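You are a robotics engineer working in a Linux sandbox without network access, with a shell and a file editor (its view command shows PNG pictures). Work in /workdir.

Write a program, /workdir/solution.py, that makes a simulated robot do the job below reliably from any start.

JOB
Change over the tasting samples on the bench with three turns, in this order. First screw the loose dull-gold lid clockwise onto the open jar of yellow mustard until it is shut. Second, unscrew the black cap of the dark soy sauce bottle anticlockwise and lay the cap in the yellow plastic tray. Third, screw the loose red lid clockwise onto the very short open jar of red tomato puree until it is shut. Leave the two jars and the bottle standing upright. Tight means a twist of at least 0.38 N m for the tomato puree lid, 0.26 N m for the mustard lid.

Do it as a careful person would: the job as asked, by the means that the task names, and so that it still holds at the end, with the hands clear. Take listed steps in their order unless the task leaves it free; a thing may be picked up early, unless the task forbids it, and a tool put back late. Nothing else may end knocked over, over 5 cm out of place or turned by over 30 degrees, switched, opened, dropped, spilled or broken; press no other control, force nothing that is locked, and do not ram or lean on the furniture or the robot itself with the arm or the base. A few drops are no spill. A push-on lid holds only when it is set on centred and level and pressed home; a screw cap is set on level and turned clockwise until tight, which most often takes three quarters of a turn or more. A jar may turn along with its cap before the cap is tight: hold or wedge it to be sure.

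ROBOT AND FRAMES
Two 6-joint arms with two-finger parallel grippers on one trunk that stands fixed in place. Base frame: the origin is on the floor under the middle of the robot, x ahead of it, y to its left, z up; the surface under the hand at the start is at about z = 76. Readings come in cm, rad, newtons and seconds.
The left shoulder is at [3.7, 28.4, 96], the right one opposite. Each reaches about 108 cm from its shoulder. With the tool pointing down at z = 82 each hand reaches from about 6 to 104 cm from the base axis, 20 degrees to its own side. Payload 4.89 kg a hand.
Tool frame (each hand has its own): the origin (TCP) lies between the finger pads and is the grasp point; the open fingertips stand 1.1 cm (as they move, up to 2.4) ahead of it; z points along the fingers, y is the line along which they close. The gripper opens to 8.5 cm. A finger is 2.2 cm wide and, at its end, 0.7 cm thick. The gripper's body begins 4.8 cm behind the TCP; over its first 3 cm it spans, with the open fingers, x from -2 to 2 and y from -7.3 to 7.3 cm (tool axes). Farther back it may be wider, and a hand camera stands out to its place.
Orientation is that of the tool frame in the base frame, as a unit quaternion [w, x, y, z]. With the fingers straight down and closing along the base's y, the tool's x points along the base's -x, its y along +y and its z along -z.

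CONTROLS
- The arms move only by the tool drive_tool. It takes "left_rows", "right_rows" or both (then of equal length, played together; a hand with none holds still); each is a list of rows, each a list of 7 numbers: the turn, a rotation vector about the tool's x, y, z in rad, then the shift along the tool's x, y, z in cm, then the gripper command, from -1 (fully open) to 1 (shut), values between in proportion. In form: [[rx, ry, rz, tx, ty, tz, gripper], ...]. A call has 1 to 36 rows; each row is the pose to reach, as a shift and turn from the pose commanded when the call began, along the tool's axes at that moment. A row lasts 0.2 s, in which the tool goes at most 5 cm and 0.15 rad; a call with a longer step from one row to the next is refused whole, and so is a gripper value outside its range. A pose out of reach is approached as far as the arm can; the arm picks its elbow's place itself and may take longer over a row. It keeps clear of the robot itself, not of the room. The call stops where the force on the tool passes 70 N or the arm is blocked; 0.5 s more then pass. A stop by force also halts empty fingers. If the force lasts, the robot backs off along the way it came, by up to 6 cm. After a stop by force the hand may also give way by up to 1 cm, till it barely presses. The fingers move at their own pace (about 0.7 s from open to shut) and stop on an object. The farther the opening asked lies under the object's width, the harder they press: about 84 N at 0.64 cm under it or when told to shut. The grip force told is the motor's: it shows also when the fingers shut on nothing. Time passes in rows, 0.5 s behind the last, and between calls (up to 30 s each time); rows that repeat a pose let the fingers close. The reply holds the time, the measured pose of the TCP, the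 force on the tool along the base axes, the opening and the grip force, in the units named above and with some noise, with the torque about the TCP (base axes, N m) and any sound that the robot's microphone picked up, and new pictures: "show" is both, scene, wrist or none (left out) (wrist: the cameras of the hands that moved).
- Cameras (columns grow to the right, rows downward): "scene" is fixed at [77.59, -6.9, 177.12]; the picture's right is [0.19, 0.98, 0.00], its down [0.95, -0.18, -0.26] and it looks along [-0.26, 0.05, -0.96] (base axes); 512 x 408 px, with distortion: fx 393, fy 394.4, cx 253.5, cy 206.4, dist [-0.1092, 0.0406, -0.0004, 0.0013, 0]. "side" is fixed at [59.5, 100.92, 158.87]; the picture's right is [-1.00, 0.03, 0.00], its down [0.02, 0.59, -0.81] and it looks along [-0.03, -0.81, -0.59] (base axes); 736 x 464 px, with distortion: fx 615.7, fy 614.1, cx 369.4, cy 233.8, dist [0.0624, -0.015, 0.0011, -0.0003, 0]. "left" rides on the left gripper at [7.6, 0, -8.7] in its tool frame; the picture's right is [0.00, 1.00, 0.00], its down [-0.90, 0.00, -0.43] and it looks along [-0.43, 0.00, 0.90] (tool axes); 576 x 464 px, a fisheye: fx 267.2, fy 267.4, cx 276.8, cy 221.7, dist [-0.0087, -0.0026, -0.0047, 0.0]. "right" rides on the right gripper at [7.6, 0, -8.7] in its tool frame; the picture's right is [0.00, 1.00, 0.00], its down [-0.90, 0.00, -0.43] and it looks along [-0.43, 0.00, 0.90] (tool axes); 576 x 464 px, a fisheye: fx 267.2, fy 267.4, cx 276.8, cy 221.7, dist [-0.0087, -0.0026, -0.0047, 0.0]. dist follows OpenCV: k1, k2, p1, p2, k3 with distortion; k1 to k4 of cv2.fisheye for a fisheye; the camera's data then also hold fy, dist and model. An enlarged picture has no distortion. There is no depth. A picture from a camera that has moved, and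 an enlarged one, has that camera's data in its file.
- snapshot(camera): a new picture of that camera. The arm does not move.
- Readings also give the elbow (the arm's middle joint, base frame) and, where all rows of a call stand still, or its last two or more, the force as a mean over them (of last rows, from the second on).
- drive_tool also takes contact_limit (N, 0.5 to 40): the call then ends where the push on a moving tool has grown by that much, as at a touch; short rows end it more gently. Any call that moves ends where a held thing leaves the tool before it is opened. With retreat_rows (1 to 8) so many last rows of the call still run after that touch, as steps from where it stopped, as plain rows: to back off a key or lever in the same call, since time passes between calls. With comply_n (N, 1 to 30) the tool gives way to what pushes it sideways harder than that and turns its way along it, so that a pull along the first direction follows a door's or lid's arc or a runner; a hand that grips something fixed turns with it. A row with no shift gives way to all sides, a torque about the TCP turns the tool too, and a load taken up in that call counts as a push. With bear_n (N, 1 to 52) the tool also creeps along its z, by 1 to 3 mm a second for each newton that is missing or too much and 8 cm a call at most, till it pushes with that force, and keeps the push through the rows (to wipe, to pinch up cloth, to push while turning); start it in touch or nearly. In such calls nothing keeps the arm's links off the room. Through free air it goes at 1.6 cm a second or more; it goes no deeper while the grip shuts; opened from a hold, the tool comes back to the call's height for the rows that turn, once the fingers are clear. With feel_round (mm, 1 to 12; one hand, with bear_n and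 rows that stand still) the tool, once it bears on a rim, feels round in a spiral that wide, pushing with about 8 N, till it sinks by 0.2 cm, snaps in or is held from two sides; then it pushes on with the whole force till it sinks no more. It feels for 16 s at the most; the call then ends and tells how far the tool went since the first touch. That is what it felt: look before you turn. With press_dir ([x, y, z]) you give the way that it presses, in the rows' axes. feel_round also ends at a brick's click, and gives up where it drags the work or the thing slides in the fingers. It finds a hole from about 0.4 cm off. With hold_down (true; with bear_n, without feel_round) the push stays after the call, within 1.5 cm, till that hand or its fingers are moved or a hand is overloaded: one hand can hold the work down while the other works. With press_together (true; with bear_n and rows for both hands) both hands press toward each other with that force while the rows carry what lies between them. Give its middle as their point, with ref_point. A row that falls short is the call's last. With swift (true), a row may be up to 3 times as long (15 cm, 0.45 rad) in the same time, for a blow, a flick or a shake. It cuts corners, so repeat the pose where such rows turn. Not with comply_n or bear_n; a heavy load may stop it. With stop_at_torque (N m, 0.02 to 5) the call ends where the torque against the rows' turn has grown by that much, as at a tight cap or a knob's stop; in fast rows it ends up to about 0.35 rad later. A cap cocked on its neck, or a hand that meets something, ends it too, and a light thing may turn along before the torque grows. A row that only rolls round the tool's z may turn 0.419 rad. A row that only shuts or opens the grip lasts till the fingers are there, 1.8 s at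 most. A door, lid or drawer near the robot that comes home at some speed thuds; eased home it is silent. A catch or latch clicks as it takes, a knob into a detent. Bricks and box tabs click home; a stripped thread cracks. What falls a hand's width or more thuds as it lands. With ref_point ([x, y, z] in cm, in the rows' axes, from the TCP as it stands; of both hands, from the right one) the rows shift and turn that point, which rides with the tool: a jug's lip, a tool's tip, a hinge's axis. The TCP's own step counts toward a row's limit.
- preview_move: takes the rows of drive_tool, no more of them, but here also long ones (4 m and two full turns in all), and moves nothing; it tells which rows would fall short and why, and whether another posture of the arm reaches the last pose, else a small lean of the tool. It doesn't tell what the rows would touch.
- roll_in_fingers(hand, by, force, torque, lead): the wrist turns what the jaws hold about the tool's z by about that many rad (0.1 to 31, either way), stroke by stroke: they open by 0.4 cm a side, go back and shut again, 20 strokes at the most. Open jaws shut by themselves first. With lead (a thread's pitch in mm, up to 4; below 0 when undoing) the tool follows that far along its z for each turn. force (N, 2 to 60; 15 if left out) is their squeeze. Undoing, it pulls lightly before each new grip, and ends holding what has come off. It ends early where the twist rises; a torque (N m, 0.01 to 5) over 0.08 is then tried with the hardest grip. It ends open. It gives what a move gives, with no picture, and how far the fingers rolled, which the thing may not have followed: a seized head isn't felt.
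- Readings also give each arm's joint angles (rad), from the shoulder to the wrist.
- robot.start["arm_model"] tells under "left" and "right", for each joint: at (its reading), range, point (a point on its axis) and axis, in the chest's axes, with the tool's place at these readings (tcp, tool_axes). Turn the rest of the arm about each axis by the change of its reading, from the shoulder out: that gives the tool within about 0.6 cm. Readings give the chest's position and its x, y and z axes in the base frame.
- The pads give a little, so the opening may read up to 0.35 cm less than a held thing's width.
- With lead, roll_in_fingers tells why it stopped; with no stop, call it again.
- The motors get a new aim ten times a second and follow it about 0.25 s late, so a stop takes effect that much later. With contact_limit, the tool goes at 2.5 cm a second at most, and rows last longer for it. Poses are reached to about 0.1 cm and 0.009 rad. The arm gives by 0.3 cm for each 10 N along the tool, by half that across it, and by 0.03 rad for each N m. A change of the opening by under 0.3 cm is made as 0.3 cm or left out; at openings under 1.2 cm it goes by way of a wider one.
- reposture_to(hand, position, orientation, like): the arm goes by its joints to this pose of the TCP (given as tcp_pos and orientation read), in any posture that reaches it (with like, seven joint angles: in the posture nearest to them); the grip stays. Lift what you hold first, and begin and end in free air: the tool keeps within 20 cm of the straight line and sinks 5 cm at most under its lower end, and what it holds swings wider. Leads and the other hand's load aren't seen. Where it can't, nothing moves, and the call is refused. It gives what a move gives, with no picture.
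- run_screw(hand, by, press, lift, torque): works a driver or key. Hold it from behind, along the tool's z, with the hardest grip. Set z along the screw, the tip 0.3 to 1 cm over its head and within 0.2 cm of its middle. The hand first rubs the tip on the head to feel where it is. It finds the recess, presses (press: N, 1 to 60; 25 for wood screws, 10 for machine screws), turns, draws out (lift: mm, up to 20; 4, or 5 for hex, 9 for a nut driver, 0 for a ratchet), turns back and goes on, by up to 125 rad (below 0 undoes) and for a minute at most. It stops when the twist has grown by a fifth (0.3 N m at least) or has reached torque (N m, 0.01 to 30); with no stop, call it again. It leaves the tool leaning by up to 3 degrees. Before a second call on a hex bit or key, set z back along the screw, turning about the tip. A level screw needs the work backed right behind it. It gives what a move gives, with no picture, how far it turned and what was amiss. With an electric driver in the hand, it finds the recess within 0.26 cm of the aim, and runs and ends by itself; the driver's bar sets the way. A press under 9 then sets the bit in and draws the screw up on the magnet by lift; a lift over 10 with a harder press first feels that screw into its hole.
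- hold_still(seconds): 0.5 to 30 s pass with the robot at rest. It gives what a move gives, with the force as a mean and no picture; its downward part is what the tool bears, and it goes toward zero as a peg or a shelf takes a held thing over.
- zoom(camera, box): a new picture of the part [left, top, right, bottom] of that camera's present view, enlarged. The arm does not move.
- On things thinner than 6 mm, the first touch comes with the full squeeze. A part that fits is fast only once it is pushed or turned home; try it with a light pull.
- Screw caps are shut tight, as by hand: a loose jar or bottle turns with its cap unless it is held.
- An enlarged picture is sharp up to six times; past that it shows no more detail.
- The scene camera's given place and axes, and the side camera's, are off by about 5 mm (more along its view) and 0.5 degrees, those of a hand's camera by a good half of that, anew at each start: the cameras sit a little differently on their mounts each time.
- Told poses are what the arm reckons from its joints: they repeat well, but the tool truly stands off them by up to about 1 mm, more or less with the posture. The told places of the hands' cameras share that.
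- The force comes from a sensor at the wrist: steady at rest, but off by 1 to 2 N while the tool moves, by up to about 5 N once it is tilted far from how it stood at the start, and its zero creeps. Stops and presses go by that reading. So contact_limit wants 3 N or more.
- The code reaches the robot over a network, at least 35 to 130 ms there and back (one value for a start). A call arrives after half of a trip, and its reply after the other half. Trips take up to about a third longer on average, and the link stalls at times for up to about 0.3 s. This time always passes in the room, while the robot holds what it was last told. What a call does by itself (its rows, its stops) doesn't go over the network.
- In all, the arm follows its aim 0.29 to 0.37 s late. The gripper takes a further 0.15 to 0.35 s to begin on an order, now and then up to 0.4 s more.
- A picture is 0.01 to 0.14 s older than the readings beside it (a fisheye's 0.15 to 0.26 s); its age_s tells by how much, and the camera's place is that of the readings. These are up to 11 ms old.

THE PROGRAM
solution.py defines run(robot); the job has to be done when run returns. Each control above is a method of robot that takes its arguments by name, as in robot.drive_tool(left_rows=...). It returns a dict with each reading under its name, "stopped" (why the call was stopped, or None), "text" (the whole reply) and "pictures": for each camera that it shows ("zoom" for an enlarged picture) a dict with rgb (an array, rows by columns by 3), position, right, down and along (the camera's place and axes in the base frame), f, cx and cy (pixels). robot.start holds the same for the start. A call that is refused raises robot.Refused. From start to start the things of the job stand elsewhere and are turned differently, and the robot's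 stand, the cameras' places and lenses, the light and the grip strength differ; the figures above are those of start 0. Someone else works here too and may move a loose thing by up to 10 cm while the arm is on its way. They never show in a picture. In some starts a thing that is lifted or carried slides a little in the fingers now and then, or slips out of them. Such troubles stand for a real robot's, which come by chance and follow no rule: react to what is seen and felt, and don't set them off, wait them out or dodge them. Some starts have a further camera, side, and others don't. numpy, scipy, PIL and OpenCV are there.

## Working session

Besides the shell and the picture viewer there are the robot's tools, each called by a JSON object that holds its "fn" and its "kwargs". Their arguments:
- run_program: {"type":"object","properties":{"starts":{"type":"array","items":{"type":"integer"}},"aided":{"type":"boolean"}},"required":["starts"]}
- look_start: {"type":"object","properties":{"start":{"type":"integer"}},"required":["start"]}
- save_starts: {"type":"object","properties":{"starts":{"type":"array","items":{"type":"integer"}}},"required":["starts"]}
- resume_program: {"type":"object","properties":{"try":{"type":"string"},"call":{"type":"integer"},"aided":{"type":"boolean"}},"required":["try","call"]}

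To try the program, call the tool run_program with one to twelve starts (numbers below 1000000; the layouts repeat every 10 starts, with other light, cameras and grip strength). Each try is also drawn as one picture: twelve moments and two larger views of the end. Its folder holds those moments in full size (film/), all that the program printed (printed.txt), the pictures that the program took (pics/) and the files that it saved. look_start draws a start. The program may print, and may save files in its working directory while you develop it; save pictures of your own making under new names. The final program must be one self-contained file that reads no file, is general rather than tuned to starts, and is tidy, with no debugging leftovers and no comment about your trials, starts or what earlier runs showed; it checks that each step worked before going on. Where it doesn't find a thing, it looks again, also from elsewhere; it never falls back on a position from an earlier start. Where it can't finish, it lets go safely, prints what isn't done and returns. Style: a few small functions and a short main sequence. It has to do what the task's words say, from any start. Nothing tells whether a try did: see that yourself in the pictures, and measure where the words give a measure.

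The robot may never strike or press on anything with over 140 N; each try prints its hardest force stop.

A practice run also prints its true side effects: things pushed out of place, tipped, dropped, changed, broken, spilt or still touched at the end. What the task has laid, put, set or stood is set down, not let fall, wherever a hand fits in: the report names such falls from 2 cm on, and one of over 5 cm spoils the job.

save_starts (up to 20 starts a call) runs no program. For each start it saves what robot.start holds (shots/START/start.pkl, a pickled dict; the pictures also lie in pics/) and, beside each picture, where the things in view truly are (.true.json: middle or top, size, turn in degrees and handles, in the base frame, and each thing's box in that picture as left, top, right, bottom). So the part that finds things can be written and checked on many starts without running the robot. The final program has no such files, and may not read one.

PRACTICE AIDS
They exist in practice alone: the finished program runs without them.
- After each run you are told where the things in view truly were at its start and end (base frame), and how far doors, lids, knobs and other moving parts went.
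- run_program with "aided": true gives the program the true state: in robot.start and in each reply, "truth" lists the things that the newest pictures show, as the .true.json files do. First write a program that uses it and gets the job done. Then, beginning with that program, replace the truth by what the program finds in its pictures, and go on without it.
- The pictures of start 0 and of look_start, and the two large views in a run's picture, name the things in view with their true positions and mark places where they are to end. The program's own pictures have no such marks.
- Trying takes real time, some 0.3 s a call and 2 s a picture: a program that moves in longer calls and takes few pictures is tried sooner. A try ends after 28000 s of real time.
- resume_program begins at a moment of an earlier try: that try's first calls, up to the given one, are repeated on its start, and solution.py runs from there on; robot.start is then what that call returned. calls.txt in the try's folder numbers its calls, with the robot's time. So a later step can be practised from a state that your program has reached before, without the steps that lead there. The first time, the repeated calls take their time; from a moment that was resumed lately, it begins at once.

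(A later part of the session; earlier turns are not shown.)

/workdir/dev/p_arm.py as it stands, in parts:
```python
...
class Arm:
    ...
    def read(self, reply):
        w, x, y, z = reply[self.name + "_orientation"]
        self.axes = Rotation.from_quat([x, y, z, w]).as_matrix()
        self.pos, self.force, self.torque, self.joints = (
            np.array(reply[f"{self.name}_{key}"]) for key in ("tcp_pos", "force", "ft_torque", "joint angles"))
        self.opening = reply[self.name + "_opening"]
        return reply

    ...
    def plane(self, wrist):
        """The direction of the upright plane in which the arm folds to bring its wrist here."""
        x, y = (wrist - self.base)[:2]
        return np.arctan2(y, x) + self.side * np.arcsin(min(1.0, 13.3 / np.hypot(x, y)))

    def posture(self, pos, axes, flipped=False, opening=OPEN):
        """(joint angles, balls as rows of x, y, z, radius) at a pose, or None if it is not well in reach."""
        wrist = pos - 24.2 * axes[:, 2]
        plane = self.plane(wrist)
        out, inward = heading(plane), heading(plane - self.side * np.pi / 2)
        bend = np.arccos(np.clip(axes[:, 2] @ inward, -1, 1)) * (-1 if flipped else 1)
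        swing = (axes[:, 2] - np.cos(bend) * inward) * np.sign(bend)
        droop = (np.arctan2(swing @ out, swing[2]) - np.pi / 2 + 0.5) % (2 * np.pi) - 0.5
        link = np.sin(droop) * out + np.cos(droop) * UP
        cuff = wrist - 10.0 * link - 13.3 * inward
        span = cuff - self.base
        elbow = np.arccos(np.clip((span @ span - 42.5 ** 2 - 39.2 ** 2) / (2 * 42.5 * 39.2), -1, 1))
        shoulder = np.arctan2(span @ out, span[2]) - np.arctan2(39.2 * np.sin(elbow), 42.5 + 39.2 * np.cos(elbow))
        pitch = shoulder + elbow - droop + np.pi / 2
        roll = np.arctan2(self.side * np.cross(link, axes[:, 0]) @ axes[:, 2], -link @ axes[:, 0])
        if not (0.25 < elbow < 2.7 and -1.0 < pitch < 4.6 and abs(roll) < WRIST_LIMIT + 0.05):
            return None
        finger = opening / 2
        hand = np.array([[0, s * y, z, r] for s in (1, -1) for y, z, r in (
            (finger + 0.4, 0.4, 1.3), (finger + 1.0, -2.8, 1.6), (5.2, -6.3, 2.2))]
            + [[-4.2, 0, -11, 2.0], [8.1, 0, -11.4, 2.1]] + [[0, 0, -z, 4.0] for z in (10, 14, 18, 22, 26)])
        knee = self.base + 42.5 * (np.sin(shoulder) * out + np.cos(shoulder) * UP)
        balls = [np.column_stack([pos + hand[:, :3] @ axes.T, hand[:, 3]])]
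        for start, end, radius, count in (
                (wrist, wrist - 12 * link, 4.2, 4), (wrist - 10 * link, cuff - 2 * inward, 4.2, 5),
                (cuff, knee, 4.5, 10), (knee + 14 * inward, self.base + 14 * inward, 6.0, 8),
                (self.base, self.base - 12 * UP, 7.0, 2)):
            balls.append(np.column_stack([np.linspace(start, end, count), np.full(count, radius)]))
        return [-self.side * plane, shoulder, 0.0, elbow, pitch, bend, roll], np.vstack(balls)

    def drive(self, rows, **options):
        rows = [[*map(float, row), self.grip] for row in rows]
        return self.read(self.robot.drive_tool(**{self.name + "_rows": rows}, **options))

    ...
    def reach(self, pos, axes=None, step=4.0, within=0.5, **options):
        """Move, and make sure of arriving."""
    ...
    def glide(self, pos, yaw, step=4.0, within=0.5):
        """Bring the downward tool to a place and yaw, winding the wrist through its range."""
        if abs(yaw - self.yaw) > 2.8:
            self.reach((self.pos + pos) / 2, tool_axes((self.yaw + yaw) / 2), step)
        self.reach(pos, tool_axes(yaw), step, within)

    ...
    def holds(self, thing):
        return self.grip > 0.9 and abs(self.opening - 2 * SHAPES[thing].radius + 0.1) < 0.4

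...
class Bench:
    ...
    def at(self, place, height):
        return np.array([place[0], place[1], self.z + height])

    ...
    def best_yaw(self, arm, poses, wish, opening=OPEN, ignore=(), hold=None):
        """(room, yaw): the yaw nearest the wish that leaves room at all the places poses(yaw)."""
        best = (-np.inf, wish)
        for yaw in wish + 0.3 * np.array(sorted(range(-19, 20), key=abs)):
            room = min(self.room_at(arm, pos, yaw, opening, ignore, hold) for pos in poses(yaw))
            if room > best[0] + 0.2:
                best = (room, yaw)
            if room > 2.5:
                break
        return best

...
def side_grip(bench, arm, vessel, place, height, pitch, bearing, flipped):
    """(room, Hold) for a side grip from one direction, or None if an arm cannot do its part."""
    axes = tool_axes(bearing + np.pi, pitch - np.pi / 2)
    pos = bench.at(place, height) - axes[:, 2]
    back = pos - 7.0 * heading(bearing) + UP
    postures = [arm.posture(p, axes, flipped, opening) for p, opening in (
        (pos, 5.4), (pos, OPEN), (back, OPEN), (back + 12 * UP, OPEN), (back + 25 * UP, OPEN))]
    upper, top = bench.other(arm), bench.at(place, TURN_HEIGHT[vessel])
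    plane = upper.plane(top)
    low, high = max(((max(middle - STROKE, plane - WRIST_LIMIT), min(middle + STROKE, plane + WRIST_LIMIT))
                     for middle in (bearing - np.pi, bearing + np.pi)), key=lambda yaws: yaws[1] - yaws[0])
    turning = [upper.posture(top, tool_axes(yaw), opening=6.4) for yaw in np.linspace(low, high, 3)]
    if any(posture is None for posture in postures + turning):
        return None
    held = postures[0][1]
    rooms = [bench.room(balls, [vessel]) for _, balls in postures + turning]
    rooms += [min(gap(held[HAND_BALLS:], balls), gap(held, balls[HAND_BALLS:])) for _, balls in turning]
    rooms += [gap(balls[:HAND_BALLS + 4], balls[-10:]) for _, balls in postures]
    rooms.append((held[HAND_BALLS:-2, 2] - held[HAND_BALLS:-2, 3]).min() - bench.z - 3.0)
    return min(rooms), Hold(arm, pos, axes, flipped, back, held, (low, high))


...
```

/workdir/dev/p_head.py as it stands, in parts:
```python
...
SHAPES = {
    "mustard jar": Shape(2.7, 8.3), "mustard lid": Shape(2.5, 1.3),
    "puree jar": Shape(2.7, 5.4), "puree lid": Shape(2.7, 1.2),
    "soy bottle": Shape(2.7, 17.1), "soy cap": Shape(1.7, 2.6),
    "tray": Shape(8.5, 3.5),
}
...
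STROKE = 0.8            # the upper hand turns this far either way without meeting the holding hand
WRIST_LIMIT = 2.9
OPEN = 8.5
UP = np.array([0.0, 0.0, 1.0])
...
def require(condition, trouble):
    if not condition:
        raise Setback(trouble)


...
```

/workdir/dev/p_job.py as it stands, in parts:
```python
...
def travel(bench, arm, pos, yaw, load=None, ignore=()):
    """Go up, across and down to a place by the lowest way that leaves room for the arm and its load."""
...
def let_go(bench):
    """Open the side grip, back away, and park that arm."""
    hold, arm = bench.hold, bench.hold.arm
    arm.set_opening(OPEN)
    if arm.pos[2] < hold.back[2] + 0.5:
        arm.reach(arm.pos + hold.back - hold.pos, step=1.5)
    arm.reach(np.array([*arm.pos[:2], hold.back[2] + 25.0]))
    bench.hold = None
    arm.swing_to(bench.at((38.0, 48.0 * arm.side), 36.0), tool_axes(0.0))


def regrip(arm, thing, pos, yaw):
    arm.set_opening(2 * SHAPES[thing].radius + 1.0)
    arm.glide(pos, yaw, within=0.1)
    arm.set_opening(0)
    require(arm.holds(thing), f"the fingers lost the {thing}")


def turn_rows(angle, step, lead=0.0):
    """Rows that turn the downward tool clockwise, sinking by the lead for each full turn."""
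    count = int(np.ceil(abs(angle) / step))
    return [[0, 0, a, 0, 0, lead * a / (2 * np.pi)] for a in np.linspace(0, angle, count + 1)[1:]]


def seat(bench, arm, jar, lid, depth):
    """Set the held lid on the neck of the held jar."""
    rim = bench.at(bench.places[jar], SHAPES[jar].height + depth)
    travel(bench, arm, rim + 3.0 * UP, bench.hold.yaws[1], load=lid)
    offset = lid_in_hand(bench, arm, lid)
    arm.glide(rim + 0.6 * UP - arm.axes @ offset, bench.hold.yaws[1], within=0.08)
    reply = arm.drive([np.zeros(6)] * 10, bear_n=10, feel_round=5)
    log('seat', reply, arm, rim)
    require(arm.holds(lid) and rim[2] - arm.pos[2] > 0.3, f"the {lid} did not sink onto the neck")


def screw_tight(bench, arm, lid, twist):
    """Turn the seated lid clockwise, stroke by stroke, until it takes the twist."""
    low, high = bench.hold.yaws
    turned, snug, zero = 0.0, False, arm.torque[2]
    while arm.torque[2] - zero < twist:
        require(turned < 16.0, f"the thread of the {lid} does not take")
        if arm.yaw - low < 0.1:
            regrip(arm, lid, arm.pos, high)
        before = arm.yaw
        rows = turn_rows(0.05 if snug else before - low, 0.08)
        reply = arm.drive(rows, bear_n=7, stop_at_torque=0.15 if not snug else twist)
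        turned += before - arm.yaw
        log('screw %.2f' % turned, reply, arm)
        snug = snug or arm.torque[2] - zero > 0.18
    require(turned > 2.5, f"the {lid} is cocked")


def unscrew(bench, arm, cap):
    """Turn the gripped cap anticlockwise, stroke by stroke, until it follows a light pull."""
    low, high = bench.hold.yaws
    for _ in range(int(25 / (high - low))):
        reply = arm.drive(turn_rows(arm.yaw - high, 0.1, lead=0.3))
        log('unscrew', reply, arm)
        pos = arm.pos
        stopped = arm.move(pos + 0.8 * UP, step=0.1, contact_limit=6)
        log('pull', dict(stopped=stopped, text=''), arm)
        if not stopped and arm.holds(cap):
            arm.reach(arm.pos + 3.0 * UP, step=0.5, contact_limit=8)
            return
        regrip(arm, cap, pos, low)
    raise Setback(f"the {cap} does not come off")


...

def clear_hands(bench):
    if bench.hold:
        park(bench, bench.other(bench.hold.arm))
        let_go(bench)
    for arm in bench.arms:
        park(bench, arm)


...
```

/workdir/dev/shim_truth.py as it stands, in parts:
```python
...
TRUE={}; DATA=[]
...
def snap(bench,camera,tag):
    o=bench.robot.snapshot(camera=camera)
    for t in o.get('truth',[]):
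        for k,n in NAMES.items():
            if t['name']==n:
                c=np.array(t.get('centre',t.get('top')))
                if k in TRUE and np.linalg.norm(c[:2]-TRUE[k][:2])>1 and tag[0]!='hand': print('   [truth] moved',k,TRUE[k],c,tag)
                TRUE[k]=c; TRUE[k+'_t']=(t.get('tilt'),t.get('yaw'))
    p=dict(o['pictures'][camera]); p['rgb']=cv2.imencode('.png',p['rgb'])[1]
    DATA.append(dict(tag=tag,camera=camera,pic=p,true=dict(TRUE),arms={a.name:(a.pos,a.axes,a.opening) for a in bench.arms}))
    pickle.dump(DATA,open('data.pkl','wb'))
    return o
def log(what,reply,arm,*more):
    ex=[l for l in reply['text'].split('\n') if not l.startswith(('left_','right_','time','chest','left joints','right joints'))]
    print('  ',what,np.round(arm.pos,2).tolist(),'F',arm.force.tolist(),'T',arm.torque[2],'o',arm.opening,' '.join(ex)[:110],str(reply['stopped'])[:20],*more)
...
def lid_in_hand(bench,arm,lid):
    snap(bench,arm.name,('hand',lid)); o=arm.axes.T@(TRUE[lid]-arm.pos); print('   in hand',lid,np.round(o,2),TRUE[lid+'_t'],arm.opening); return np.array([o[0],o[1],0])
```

```bash
cd /workdir; cut -c1-200 runs/010_start0/printed.txt | head -24; cut -c1-80 runs/010_start0/calls.txt | tail -32 | tr '\n' ';'
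```

```text
   in hand mustard lid [ 0.06 -0.03  1.66] (0, -90.0) 4.96
   [truth] moved mustard lid [55.  25.  79.6] [ 55.  -19.8  81.4] ('again', 'mustard jar')
   in hand mustard lid [ 0.06 -0.04  1.57] (1, -90.0) 4.96
   seat [66.75, -0.81, 85.93] F [-1.5, 1.4, 10.4] T -0.04 o 4.96 the right tool went since the first touch: [-0.02, -0.04, 0.0] None [66.8567578  -0.73929036 86.59      ]
   screw 1.59 [66.8, -0.77, 85.82] F [-0.5, 3.0, 8.1] T 0.06 o 4.96  None
   screw 3.18 [66.81, -0.79, 85.82] F [-1.3, -0.8, 7.0] T 0.05 o 4.96  None
   screw 4.33 [66.78, -0.77, 85.73] F [0.0, -0.7, 0.6] T -0.18 o 4.91 stopped in row 17 (right hand): the torque grew by the amount asked; the commanded pose is now the measured on stopped in row 17 (
   screw 4.38 [66.8, -0.75, 85.72] F [1.1, -0.4, 0.5] T -0.25 o 4.91 stopped in row 3 (right hand): the torque grew by the amount asked; the commanded pose is now the measured one stopped in row 3 (ri
   screw 4.41 [66.79, -0.75, 85.72] F [0.2, 0.2, 1.9] T -0.27 o 4.91 stopped in row 3 (right hand): the torque grew by the amount asked; the commanded pose is now the measured one stopped in row 3 (ri
   screw 4.45 [66.79, -0.76, 85.72] F [2.4, 0.5, -0.3] T -0.29 o 4.91 stopped in row 3 (right hand): the torque grew by the amount asked; the commanded pose is now the measured one stopped in row 3 (r
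   screw 4.48 [66.79, -0.76, 85.72] F [1.3, 0.9, 0.6] T -0.35 o 4.91 stopped in row 3 (right hand): the torque grew by the amount asked; the commanded pose is now the measured one stopped in row 3 (ri
   screw 4.52 [66.8, -0.77, 85.72] F [1.6, 0.6, 0.6] T -0.37 o 4.91 stopped in row 3 (right hand): the torque grew by the amount asked; the commanded pose is now the measured one stopped in row 3 (ri
   screw 4.56 [66.79, -0.77, 85.71] F [1.2, 0.0, 1.2] T -0.41 o 4.91 stopped in row 3 (right hand): the torque grew by the amount asked; the commanded pose is now the measured one stopped in row 3 (ri
   screw 4.59 [66.78, -0.77, 85.71] F [0.3, 0.7, 0.5] T -0.45 o 4.91 stopped in row 3 (right hand): the torque grew by the amount asked; the commanded pose is now the measured one stopped in row 3 (ri
   screw 4.63 [66.78, -0.78, 85.71] F [1.6, 0.5, 0.7] T -0.47 o 4.91 stopped in row 3 (right hand): the torque grew by the amount asked; the commanded pose is now the measured one stopped in row 3 (ri
   screw 4.67 [66.76, -0.78, 85.71] F [0.8, 0.2, 0.7] T -0.48 o 4.91 stopped in row 2 (right hand): the torque grew by the amount asked; the commanded pose is now the measured one stopped in row 2 (ri
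   screw 4.71 [66.74, -0.79, 85.71] F [0.7, -0.3, 0.5] T -0.31 o 4.91 stopped in row 2 (right hand): the torque grew by the amount asked; the commanded pose is now the measured one stopped in row 2 (r
   screw 4.73 [66.75, -0.79, 85.76] F [0.1, -0.3, 1.6] T -0.36 o 4.96 stopped in row 2 (right hand): the torque grew by the amount asked; the commanded pose is now the measured one stopped in row 2 (r
   screw 4.76 [66.73, -0.79, 85.76] F [1.7, 0.1, -0.1] T -0.04 o 4.96 stopped in row 3 (right hand): the torque grew by the amount asked; the commanded pose is now the measured one stopped in row 3 (r
   screw 4.76 [66.72, -0.8, 85.76] F [0.1, 0.3, 0.5] T 0.03 o 4.96 stopped in row 2 (right hand): the torque grew by the amount asked; the commanded pose is now the measured one stopped in row 2 (ri
   screw 4.77 [66.69, -0.81, 85.76] F [-0.1, -0.9, 1.1] T 0.0 o 4.96 stopped in row 2 (right hand): the torque grew by the amount asked; the commanded pose is now the measured one stopped in row 2 (ri
   screw 4.77 [66.66, -0.85, 85.75] F [0.6, -1.2, 0.7] T 0.08 o 4.96 stopped in row 2 (right hand): the torque grew by the amount asked; the commanded pose is now the measured one stopped in row 2 (ri
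   screw 4.78 [66.62, -0.86, 85.75] F [0.4, 0.3, 1.1] T 0.13 o 4.96 stopped in row 2 (right hand): the torque grew by the amount asked; the commanded pose is now the measured one stopped in row 2 (ri
   screw 4.79 [66.62, -0.86, 85.75] F [0.7, 0.0, -0.1] T 0.03 o 4.96 stopped in row 2 (right hand): the torque grew by the amount asked; the commanded pose is now the measured one stopped in row 2 (ri
162 240.1 s drive_tool;163 241.3 s drive_tool;164 242.4 s drive_tool;165 243.6 s drive_tool;166 244.8 s drive_tool;167 245.9 s drive_tool;168 247.2 s drive_tool;169 248.3 s drive_tool;170 249.3 s drive_tool;171 250.9 s drive_tool;172 254.0 s drive_tool;173 255.0 s drive_tool;174 256.0 s drive_tool;175 258.1 s drive_tool;176 259.1 s drive_tool;177 260.1 s drive_tool;178 261.0 s drive_tool;179 264.6 s drive_tool;180 266.4 s drive_tool;181 267.4 s drive_tool;182 270.5 s drive_tool;183 273.7 s drive_tool;184 275.2 s drive_tool;185 277.0 s drive_tool;186 278.2 s drive_tool;187 279.4 s drive_tool;188 280.4 s drive_tool;189 280.5 s snapshot;190 281.5 s drive_tool;191 282.7 s drive_tool;192 283.9 s drive_tool;193 284.8 s drive_tool;
```

View /workdir/runs/010_start0/film.png

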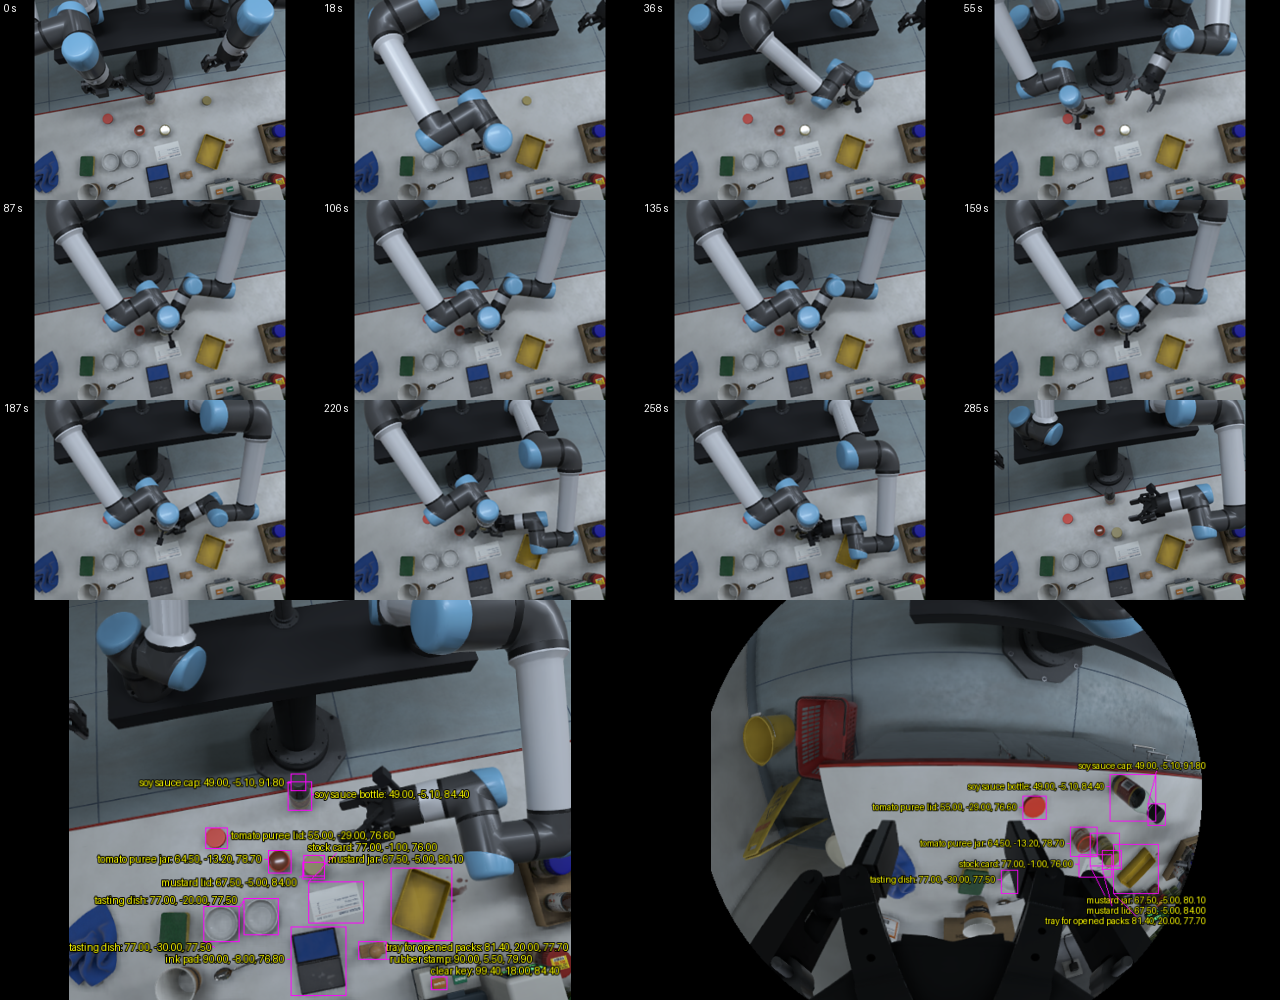

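```bash
cd /workdir
python3 - <<'EOF'
s=open('dev/p_job.py').read()
i=s.index('def screw_tight'); j=s.index('def unscrew')
s=s[:i]+'''def screw_tight(bench, arm, lid, twist):
    """Turn the seated lid clockwise, in shorter turns as it gets snug, until it takes the twist."""
    low, high = bench.hold.yaws
    turned, step, zero = 0.0, 0.25, arm.torque[2]
    while arm.torque[2] - zero < twist:
        require(turned < 16.0, f"the thread of the {lid} does not take")
        if arm.yaw - low < step / 2:
            regrip(arm, lid, arm.pos, high)
        arm.drive(turn_rows(step, 0.13), bear_n=7)
        turned += step
        if arm.torque[2] - zero > 0.15:
            step = 0.05
            log('screw %.2f' % turned, dict(stopped='', text=''), arm)
    require(turned > 2.5, f"the {lid} is cocked")


'''+s[j:]
s=s.replace("arm.reach(arm.pos + hold.back - hold.pos, step=1.5)","arm.reach(arm.pos + arm.axes @ hold.axes.T @ (hold.back - hold.pos), step=1.5)")
open('dev/p_job.py','w').write(s)
s=open('dev/shim_truth.py').read()
s=s.replace("and tag[0]!='hand':","and tag[0]!='hand' and (k in bench.places):")
open('dev/shim_truth.py','w').write(s)
EOF
cat dev/p_head.py dev/p_arm.py dev/shim_truth.py dev/p_job.py > solution.py
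```

```text
(no output)
```

{"fn": "run_program", "kwargs": {"starts": [0], "aided": true}}

```text
start 0: the program ran to its end; ended at 531 s after 318 calls; force stops 0; side effects: none; picture: runs/011_start0/film.png
truly, at the start (base frame, cm): mustard jar middle [66.8, -0.7, 80.1], turned -38.0 degrees; soy sauce bottle middle [49.0, -5.1, 84.4], turned 89.0 degrees; tester tray top [81.4, 20.0, 76.4], turned -123.0 degrees; tomato puree jar middle [64.5, -13.2, 78.7], turned -15.0 degrees; soy sauce cap middle [49.0, -5.1, 91.8], turned 89.0 degrees; tomato puree lid middle [55.0, -29.0, 76.6], turned -90.0 degrees; mustard lid middle [55.0, 25.0, 76.6], turned -90.0 degrees; tasting dish middle [77.0, -20.0, 77.5], turned -90.0 degrees; tasting dish middle [77.0, -30.0, 77.5], turned -90.0 degrees
truly, at the end (base frame, cm): mustard jar middle [66.8, -0.7, 80.1], turned -37.0 degrees; soy sauce bottle middle [49.0, -4.8, 84.4], turned 92.0 degrees; tester tray top [81.4, 20.0, 76.4], turned -123.0 degrees; tomato puree jar middle [64.5, -13.2, 78.7], turned -16.0 degrees
truly, parts that move: clear key slides from 0 (shut) to 3 (open) mm: -0 at the start, -0 to -0 on the way, -0 at the end; print key slides from 0 (shut) to 3 (open) mm: -0 at the start, -0 to -0 on the way, -0 at the end; check scale tare button slides from 0 (shut) to 2 (open) mm: -0 at the start, -0 to -0 on the way, -0 at the end; power switch slides from 0 (shut) to 10 (open) mm: 10 at the start, 10 to 10 on the way, 10 at the end; second drawer slides from 0 (shut) to 645 (open) mm: 0 at the start, 0 to 0 on the way, 0 at the end; left stock cupboard door turns from 0 (shut) to 108 (open) degrees: 0 at the start, 0 to 0 on the way, 0 at the end; label printer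 hood turns from 0 (shut) to 100 (open) degrees: -0 at the start, -0 to -0 on the way, -0 at the end; relish carton left flap turns from 0 (shut) to 150 (open) degrees: -0 at the start, -0 to -0 on the way, -0 at the end
   in hand mustard lid [ 0.02 -0.04  1.63] (0, -90.0) 4.96
   in hand mustard lid [ 0.04 -0.03  1.62] (0, -90.0) 4.96
   seat [66.63, -0.59, 85.94] F [6.5, -5.9, 9.1] T -0.07 o 4.96 the right tool went since the first touch: [-0.16, 0.12, 0.02] None [66.77868708 -0.71362673 86.57      ]
   screw 0.50 [66.62, -0.6, 85.91] F [5.8, -4.7, 6.8] T 0.08 o 4.96  
   screw 4.30 [66.8, -0.71, 85.91] F [-0.5, -1.6, 6.8] T 0.12 o 4.96  
   screw 4.35 [66.8, -0.72, 85.91] F [-0.8, -1.3, 5.9] T 0.17 o 4.96  
   screw 4.40 [66.8, -0.72, 85.9] F [0.1, -1.4, 8.5] T 0.22 o 4.96  
   screw 4.45 [66.76, -0.74, 85.91] F [-0.4, -2.3, 6.7] T 0.25 o 4.96  
   screw 4.50 [66.79, -0.7, 85.9] F [-0.3, -2.9, 9.2] T 0.32 o 4.96  
   screw 4.55 [66.8, -0.71, 85.9] F [0.1, -3.9, 6.9] T 0.35 o 4.96  
setback: the left hand has no free way
   left [ 40.92  -4.78 106.02] 5.04 [ 0.698  0.197  0.     1.566  1.765  1.571 -2.442]
   right [47.73 -5.21 82.35] 5.31 [ 0.524  0.419  0.     2.244  0.742 -1.669  0.037]
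   {'mustard jar': [66.8, -0.7, 80.1], 'soy bottle': [48.9, -4.7, 84.4], 'tray': [81.4, 20.0, 76.4], 'puree jar': [64.5, -13.2, 78.7], 'puree lid': [55.0, -29.0, 76.6], 'mustard lid': [66.8, -0.7, 84.0], 'soy cap': [48.9, -4.7, 91.9]}
   unscrew [49.02, -4.81, 93.46] F [0.1, 2.2, 3.2] T -0.03 o 3.36  None
   pull [49.01, -4.82, 93.47] F [0.5, 1.0, -1.8] T 0.0 o 3.36  stopped in row 6 (le
   unscrew [49.0, -4.82, 93.53] F [1.0, 3.2, 0.2] T -0.02 o 3.28  None
   pull [49.0, -4.81, 93.63] F [0.8, 0.8, -1.7] T 0.02 o 3.28  stopped in row 5 (le
   unscrew [49.04, -4.82, 93.68] F [1.0, 0.4, 1.3] T 0.0 o 3.36  None
   pull [49.04, -4.8, 94.4] F [0.6, 0.6, 0.0] T 0.0 o 3.36  None
   in hand soy cap [-0.02 -0.    1.42] (0, 5.0) 3.36
   in hand soy cap [ 0.  -0.   1.5] (0, 5.0) 3.36
   in hand puree lid [ 0.01 -0.03  1.49] (0, -90.0) 5.31
   in hand puree lid [ 0.05 -0.01  1.58] (0, -90.0) 5.31
   seat [64.11, -12.86, 82.99] F [9.8, -9.7, 6.7] T 0.05 o 5.31 the left tool went since the first touch: [-0.43, 0.37, 0.02] None [ 64.50009418 -13.20335834  83.55      ]
   screw 6.50 [64.46, -13.23, 82.85] F [-1.3, 1.4, 7.1] T 0.41 o 5.31  
   screw 6.55 [64.47, -13.22, 82.85] F [-1.1, 1.3, 7.7] T 0.5 o 5.31  
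   screw 6.60 [64.45, -13.23, 82.85] F [-0.5, 0.2, 5.5] T 0.55 o 5.31  
   screw 6.65 [64.46, -13.22, 82.84] F [-1.5, -1.2, 7.7] T 0.64 o 5.31
```

```bash
cd /workdir; python3 - <<'EOF'
s=open('dev/p_job.py').read()
i=s.index('def seat'); j=s.index('def unscrew')
s=s[:i]+'''def bear_and_turn(arm, angle, free):
    """Press lightly and turn clockwise, giving way to any side load; returns the twist then felt.

    free is the force and twist that the sensor read with the hand in the air."""
    load = arm.axes.T @ (arm.force - free[0])
    give = np.clip(0.015 * load[:2], -0.15, 0.15)
    arm.drive([[0, 0, angle * part, *(give * part), 0] for part in (0.5, 1.0)], bear_n=7)
    return arm.torque[2] - free[1]


def seat(bench, arm, jar, lid, depth):
    """Set the held lid on the neck of the held jar; returns what the force sensor read in the air."""
    rim = bench.at(bench.places[jar], SHAPES[jar].height + depth)
    travel(bench, arm, rim + 3.0 * UP, bench.hold.yaws[1], load=lid)
    offset = lid_in_hand(bench, arm, lid)
    arm.glide(rim + 0.5 * UP - arm.axes @ offset, bench.hold.yaws[1], within=0.08)
    arm.drive([np.zeros(6)] * 3)
    free = (arm.force, arm.torque[2])
    reply = arm.drive([np.zeros(6)] * 10, bear_n=7)
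    log('press', reply, arm, rim)
    if rim[2] - arm.pos[2] < 0.35:
        reply = arm.drive([np.zeros(6)] * 10, bear_n=10, feel_round=5)
        log('feel', reply, arm)
        for _ in range(2):
            bear_and_turn(arm, 0.0, free)
        log('relaxed', dict(stopped='', text=''), arm)
    require(arm.holds(lid) and rim[2] - arm.pos[2] > 0.35, f"the {lid} did not sink onto the neck")
    return free


def screw_tight(bench, arm, lid, tight, free):
    """Turn the seated lid clockwise, in shorter turns as it gets snug, until it takes the twist."""
    low, high = bench.hold.yaws
    turned, step, twist = 0.0, 0.25, 0.0
    while twist < tight:
        require(turned < 16.0, f"the thread of the {lid} does not take")
        if arm.yaw - low < step / 2:
            regrip(arm, lid, arm.pos, high)
        twist = bear_and_turn(arm, step, free)
        turned += step
        if twist > 0.15:
            step = 0.05
    log('screw %.2f %.2f' % (turned, twist), dict(stopped='', text=''), arm)
    require(turned > 2.5, f"the {lid} is cocked")


'''+s[j:]
s=s.replace("""    seat(bench, arm, jar, lid, depth)
    screw_tight(bench, arm, lid, twist)""","""    free = seat(bench, arm, jar, lid, depth)
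    screw_tight(bench, arm, lid, twist, free)""")
s=s.replace("        log('unscrew', reply, arm)\n","").replace("        log('pull', dict(stopped=stopped, text=''), arm)\n","")
s=s.replace("""            arm.reach(arm.pos + 3.0 * UP, step=0.5, contact_limit=8)
""","""            log('off after %d' % _, reply, arm)
            arm.reach(arm.pos + 3.0 * UP, step=0.5, contact_limit=8)
""")
s=s.replace("""                clear_hands(bench)
                if things[1]""","""                clear_hands(bench)
                show(bench)
                if things[1]""")
open('dev/p_job.py','w').write(s)
s=open('dev/p_arm.py').read()
s=s.replace("abs(roll) < WRIST_LIMIT + 0.05","abs(roll) < WRIST_LIMIT")
s=s.replace("""    low, high = max(((max(middle - STROKE, plane - WRIST_LIMIT), min(middle + STROKE, plane + WRIST_LIMIT))""","""    limit = WRIST_LIMIT - 0.2
    low, high = max(((max(middle - STROKE, plane - limit), min(middle + STROKE, plane + limit))""")
s=s.replace("""        for yaw in wish + 0.3 * np.array(sorted(range(-19, 20), key=abs)):
            room""","""        for yaw in wish + 0.3 * np.array(sorted(range(-19, 20), key=abs)):
            if abs(yaw - arm.plane(poses(yaw)[0])) > WRIST_LIMIT - 0.2:
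                continue
            room""")
open('dev/p_arm.py','w').write(s)
s=open('dev/p_head.py').read()
s=s.replace("WRIST_LIMIT = 2.9","WRIST_LIMIT = 3.03")
open('dev/p_head.py','w').write(s)
s=open('dev/shim_truth.py').read()
s+='''def show(bench):
    snap(bench,'scene',('done',)); print('  DONE',{k:(v.tolist(),TRUE[k+'_t'][0]) for k,v in TRUE.items() if k in('mustard lid','puree lid','soy cap')})
'''
s=s.replace("print('   in hand',lid,np.round(o,2),TRUE[lid+'_t'],arm.opening);","(np.hypot(*o[:2])>0.15 or TRUE[lid+'_t'][0]>1) and print('   in hand',lid,np.round(o,2),TRUE[lid+'_t'],arm.opening);")
open('dev/shim_truth.py','w').write(s)
EOF
cat dev/p_head.py dev/p_arm.py dev/shim_truth.py dev/p_job.py > solution.py
```

```text
(no output)
```

{"fn": "run_program", "kwargs": {"starts": [1,8,9], "aided": true}}

```text
start 1: the program ran to its end; ended at 320 s after 216 calls; force stops 0; side effects: none; picture: runs/012_start1/film.png
truly, at the start (base frame, cm): mustard jar middle [49.5, 10.1, 80.1], turned -136.0 degrees; soy sauce bottle middle [61.5, 14.0, 84.4], turned -64.0 degrees; tester tray top [75.9, 23.7, 76.4], turned 140.0 degrees; tomato puree jar middle [57.4, -15.0, 78.7], turned 15.0 degrees; soy sauce cap middle [61.5, 14.0, 91.8], turned -64.0 degrees; mustard lid middle [55.0, 25.0, 76.6], turned -90.0 degrees; tomato puree lid middle [55.0, -29.0, 76.6], turned -90.0 degrees; tray for opened packs middle [75.9, 23.7, 77.7], turned 140.0 degrees; tasting dish middle [77.0, -20.0, 77.5], turned -90.0 degrees; mint dip lid middle [78.7, 54.2, 85.8], turned -58.0 degrees; tasting dish middle [77.0, -30.0, 77.5], turned -90.0 degrees; red chilli sauce cap middle [88.5, 54.5, 95.2], turned -84.0 degrees; mint dip jar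 middle [78.7, 54.2, 81.4], turned -58.0 degrees
truly, at the end (base frame, cm): mustard jar middle [49.5, 10.1, 80.1], turned -136.0 degrees; soy sauce bottle middle [60.5, 18.3, 84.4], turned -64.0 degrees; tester tray top [75.9, 23.7, 76.4], turned 140.0 degrees; tomato puree jar middle [57.4, -15.1, 78.7], turned 14.0 degrees; soy sauce cap middle [60.5, 18.3, 91.8], turned -64.0 degrees
truly, parts that move: power switch slides from 0 (shut) to 10 (open) mm: 10 at the start, 10 to 10 on the way, 10 at the end; print key slides from 0 (shut) to 3 (open) mm: -0 at the start, -0 to -0 on the way, -0 at the end; clear key slides from 0 (shut) to 3 (open) mm: -0 at the start, -0 to -0 on the way, -0 at the end; second drawer slides from 0 (shut) to 645 (open) mm: 0 at the start, 0 to 0 on the way, 0 at the end; top drawer slides from 0 (shut) to 645 (open) mm: 0 at the start, 0 to 0 on the way, 0 at the end; left stock cupboard door turns from 0 (shut) to 108 (open) degrees: 0 at the start, 0 to 0 on the way, 0 at the end; check scale tare button slides from 0 (shut) to 2 (open) mm: -0 at the start, -0 to -0 on the way, -0 at the end; relish carton front flap turns from 0 (shut) to 150 (open) degrees: -0 at the start, -0 to -0 on the way, -0 at the end
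   press [49.52, 9.98, 85.94] F [-1.5, 3.3, 9.5] T -0.03 o 4.93  None [49.52257832 10.06891097 86.58      ]
   screw 4.70 0.45 [49.5, 10.0, 85.74] F [1.4, 1.7, 7.8] T 0.45 o 4.93  
  DONE {'puree lid': ([55.0, -29.0, 76.6], 0), 'soy cap': ([61.5, 14.0, 91.8], 0), 'mustard lid': ([49.5, 10.2, 87.9], 0)}
setback: it found no way there; nothing moved
   [truth] moved soy bottle [61.5 14.  84.4] [60.5 18.3 84.4] ('setback',)
   left [ 38.02  48.07 111.92] 4.93 [-0.616 -0.475  0.     1.986  1.511  1.564 -0.618]
   right [ 38.06 -48.08 111.96] 8.5 [-0.613 -0.475  0.     1.986  1.513  1.569 -0.613]
   {'mustard jar': [49.5, 10.1, 80.1], 'soy bottle': [60.5, 18.3, 84.4], 'tray': [75.9, 23.7, 76.4], 'puree jar': [57.4, -15.0, 78.7], 'puree lid': [55.0, -29.0, 76.6], 'soy cap': [60.5, 18.3, 91.8], 'mustard lid': [49.5, 10.1, 84.0]}
setback: it found no way there; nothing moved
   left [ 37.98  48.01 112.08] 4.93 [-0.614 -0.476  0.     1.984  1.506  1.566 -0.611]
   right [ 37.96 -48.02 112.13] 8.5 [-0.611 -0.478  0.     1.983  1.508  1.571 -0.604]
   {'mustard jar': [49.5, 10.1, 80.1], 'soy bottle': [60.5, 18.3, 84.4], 'tray': [75.9, 23.7, 76.4], 'puree jar': [57.4, -15.0, 78.7], 'puree lid': [55.0, -29.0, 76.6], 'soy cap': [60.5, 18.3, 91.8], 'mustard lid': [49.5, 10.1, 84.0]}
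setback: it found no way there; nothing moved
   left [ 38.16  47.93 112.15] 4.93 [-0.604 -0.473  0.     1.981  1.511  1.571 -0.607]
   right [ 38.   -48.01 112.06] 8.5 [-0.611 -0.476  0.     1.984  1.51   1.569 -0.613]
   {'mustard jar': [49.5, 10.1, 80.1], 'soy bottle': [60.5, 18.3, 84.4], 'tray': [75.9, 23.7, 76.4], 'puree jar': [57.4, -15.0, 78.7], 'puree lid': [55.0, -29.0, 76.6], 'soy cap': [60.5, 18.3, 91.8], 'mustard lid': [49.5, 10.1, 84.0]}
   press [57.47, -15.05, 82.87] F [-0.1, 2.5, 6.6] T -0.01 o 5.29  None [ 57.43125935 -15.07180484  83.73      ]
   screw 4.65 0.65 [57.43, -15.13, 82.61] F [-0.9, 1.3, 6.8] T 0.65 o 5.33  
  DONE {'puree lid': ([57.5, -15.0, 85.3], 0), 'soy cap': ([60.5, 18.3, 91.8], 0), 'mustard lid': ([49.5, 10.1, 84.0], 0)}

start 8: the program ran to its end; ended at 332 s after 189 calls; force stops 0; side effects: paste s/cap is still touched; picture: runs/012_start8/film.png
truly, at the start (base frame, cm): mustard jar middle [83.0, 27.9, 80.1], turned -89.0 degrees; soy sauce bottle middle [60.8, -12.8, 84.4], turned 61.0 degrees; tester tray top [94.4, 28.0, 76.4], turned -171.0 degrees; tomato puree jar middle [59.2, -43.7, 78.7], turned 168.0 degrees; soy sauce cap middle [60.8, -12.8, 91.8], turned 61.0 degrees; mustard lid middle [65.0, 20.0, 76.6], turned -90.0 degrees; mint dip lid middle [88.7, 49.2, 85.8], turned -58.0 degrees; tomato puree lid middle [65.0, -34.0, 76.6], turned -90.0 degrees; red chilli sauce cap middle [98.5, 49.5, 95.2], turned -84.0 degrees; mint dip jar middle [88.7, 49.2, 81.4], turned -58.0 degrees; tray for opened packs middle [94.4, 28.0, 77.7], turned -171.0 degrees; burger dip lid middle [88.5, 58.5, 85.8], turned -91.0 degrees; red chilli sauce bottle middle [98.5, 49.5, 86.1], turned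 -84.0 degrees
truly, at the end (base frame, cm): mustard jar middle [73.0, 10.1, 80.1], turned -89.0 degrees; soy sauce bottle middle [60.9, -12.9, 84.4], turned 61.0 degrees; tester tray top [94.4, 28.0, 76.4], turned -171.0 degrees; tomato puree jar middle [59.2, -43.7, 78.7], turned 168.0 degrees; tomato puree lid middle [65.1, -42.1, 81.4], turned 166.0 degrees; sponge middle [87.0, -47.0, 77.6]; tasting dish middle [87.0, -35.0, 77.5], turned -90.0 degrees; tasting dish middle [87.0, -25.0, 77.5], turned -90.0 degrees; paper cup middle [99.0, -45.0, 81.6], turned -90.0 degrees; teaspoon middle [98.0, -32.0, 76.7], turned -78.0 degrees; microfibre cloth middle [87.8, -69.9, 77.3], its own corners [[88.9, -63.0, 76.3], [95.8, -72.7, 77.4], [88.5, -81.3, 77.8], [76.5, -65.2, 76.3]], 56% lying open; right stock cupboard door middle [60.7, -58.2, 44.0], turned to 0.0 degrees (shut 0.0, open 108.0); stock card middle [87.0, -6.0, 76.0], turned -87.0 degrees; ink pad middle [100.0, -13.0, 76.8], turned -90.0 degrees
truly, parts that move: power switch slides from 0 (shut) to 10 (open) mm: 10 at the start, 10 to 10 on the way, 10 at the end; print key slides from 0 (shut) to 3 (open) mm: -0 at the start, -0 to -0 on the way, -0 at the end; clear key slides from 0 (shut) to 3 (open) mm: -0 at the start, -0 to -0 on the way, -0 at the end; top drawer slides from 0 (shut) to 645 (open) mm: 0 at the start, 0 to 0 on the way, 0 at the end; label printer hood turns from 0 (shut) to 100 (open) degrees: -0 at the start, -0 to -0 on the way, -0 at the end; second drawer slides from 0 (shut) to 645 (open) mm: 0 at the start, 0 to 0 on the way, 0 at the end; left stock cupboard door turns from 0 (shut) to 108 (open) degrees: 0 at the start, 0 to 0 on the way, 0 at the end; right stock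 cupboard door turns from 0 (shut) to 108 (open) degrees: 0 at the start, 0 to 0 on the way, 0 at the end
   [truth] moved mustard jar [83.  27.9 80.1] [73.  10.2 80.1] ('pin', 'mustard jar', array([72.97462631, 10.34633417]))
   press [73.02, 10.25, 86.15] F [-0.1, -0.4, 0.4] T 0.02 o 4.96  None [73.06692692 10.15460007 86.56      ]
   screw 4.75 0.44 [73.05, 10.16, 85.68] F [0.6, -0.7, 6.9] T 0.45 o 4.96  
  DONE {'mustard lid': ([73.2, 10.1, 87.9], 1), 'soy cap': ([60.8, -12.8, 91.8], 0), 'puree lid': ([65.0, -34.0, 76.6], 0)}
   off after 2 [60.95, -12.91, 94.39] F [0.1, 0.0, -0.4] T 0.01 o 3.28  None
  DONE {'mustard lid': ([73.0, 10.1, 84.0], 0), 'soy cap': ([94.2, 28.2, 82.6], 0), 'puree lid': ([65.0, -34.0, 76.6], 0)}
setback: it found no way there; nothing moved
   left [ 38.1   48.09 111.98] 8.48 [-0.613 -0.475  0.     1.986  1.515  1.567 -0.618]
   right [ 64.93 -42.04  83.06] 5.4 [-0.23   0.459  0.     1.864  2.32   1.569 -0.672]
   {'mustard jar': [73.0, 10.1, 80.1], 'soy bottle': [60.9, -12.9, 84.4], 'tray': [94.4, 28.0, 76.4], 'puree jar': [59.2, -43.7, 78.7], 'mustard lid': [73.0, 10.1, 84.0], 'soy cap': [94.2, 28.2, 82.6], 'puree lid': [65.1, -42.1, 81.4]}

start 9: the program ran to its end; ended at 413 s after 251 calls; force stops 0; side effects: none; picture: runs/012_start9/film.png
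truly, at the start (base frame, cm): mustard jar middle [76.6, 4.2, 80.1], turned -133.0 degrees; soy sauce bottle middle [71.9, 14.7, 84.4], turned -171.0 degrees; tester tray top [83.5, 32.9, 76.4], turned 45.0 degrees; tomato puree jar middle [60.9, -45.3, 78.7], turned -110.0 degrees; soy sauce cap middle [71.9, 14.7, 91.8], turned -171.0 degrees; mustard lid middle [60.0, 20.0, 76.6], turned -90.0 degrees; tomato puree lid middle [60.0, -34.0, 76.6], turned -90.0 degrees; tray for opened packs middle [83.5, 32.9, 77.7], turned 45.0 degrees; tasting dish middle [82.0, -25.0, 77.5], turned -90.0 degrees; mint dip lid middle [83.7, 49.2, 85.8], turned -58.0 degrees; tasting dish middle [82.0, -35.0, 77.5], turned -90.0 degrees
truly, at the end (base frame, cm): mustard jar middle [76.6, 4.2, 80.1], turned -133.0 degrees; soy sauce bottle middle [72.2, 14.6, 84.4], turned -166.0 degrees; tester tray top [83.5, 32.9, 76.4], turned 45.0 degrees; tomato puree jar middle [64.6, -25.3, 78.7], turned -109.0 degrees
truly, parts that move: clear key slides from 0 (shut) to 3 (open) mm: -0 at the start, -0 to -0 on the way, -0 at the end; print key slides from 0 (shut) to 3 (open) mm: -0 at the start, -0 to -0 on the way, -0 at the end; power switch slides from 0 (shut) to 10 (open) mm: 10 at the start, 10 to 10 on the way, 10 at the end; label printer hood turns from 0 (shut) to 100 (open) degrees: -0 at the start, -0 to -0 on the way, -0 at the end; top drawer slides from 0 (shut) to 645 (open) mm: 0 at the start, 0 to 0 on the way, 0 at the end; second drawer slides from 0 (shut) to 645 (open) mm: 0 at the start, 0 to 0 on the way, 0 at the end; left stock cupboard door turns from 0 (shut) to 108 (open) degrees: 0 at the start, 0 to 0 on the way, 0 at the end; relish carton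 front flap turns from 0 (shut) to 150 (open) degrees: -0 at the start, -0 to -0 on the way, -0 at the end
   press [76.62, 4.14, 85.88] F [-1.9, -1.2, 8.2] T 0.0 o 4.91  None [76.59295855  4.13634211 86.54      ]
   screw 4.65 0.42 [76.65, 4.12, 85.58] F [-2.7, 0.3, 11.1] T 0.45 o 4.91  
  DONE {'puree lid': ([60.0, -34.0, 76.6], 0), 'soy cap': ([71.9, 14.7, 91.8], 0), 'mustard lid': ([76.6, 4.2, 87.9], 0)}
   off after 6 [72.03, 14.44, 94.31] F [-0.7, -0.2, -1.6] T -0.01 o 3.35  None
  DONE {'puree lid': ([60.0, -34.0, 76.6], 0), 'soy cap': ([83.2, 32.5, 83.2], 1), 'mustard lid': ([76.6, 4.2, 84.0], 0)}
   [truth] moved puree jar [ 60.9 -45.3  78.7] [ 64.6 -25.3  78.7] ('pin', 'puree jar', array([ 64.54128958, -25.36655755]))
   press [64.66, -25.36, 83.13] F [0.2, -2.9, 5.8] T 0.02 o 5.32  None [ 64.57945546 -25.303494    83.69      ]
   screw 4.60 0.58 [64.46, -25.36, 82.92] F [1.5, -0.6, 7.0] T 0.59 o 5.37  
  DONE {'puree lid': ([64.5, -25.4, 85.1], 0), 'soy cap': ([83.2, 32.5, 83.2], 1), 'mustard lid': ([76.6, 4.2, 84.0], 0)}
```

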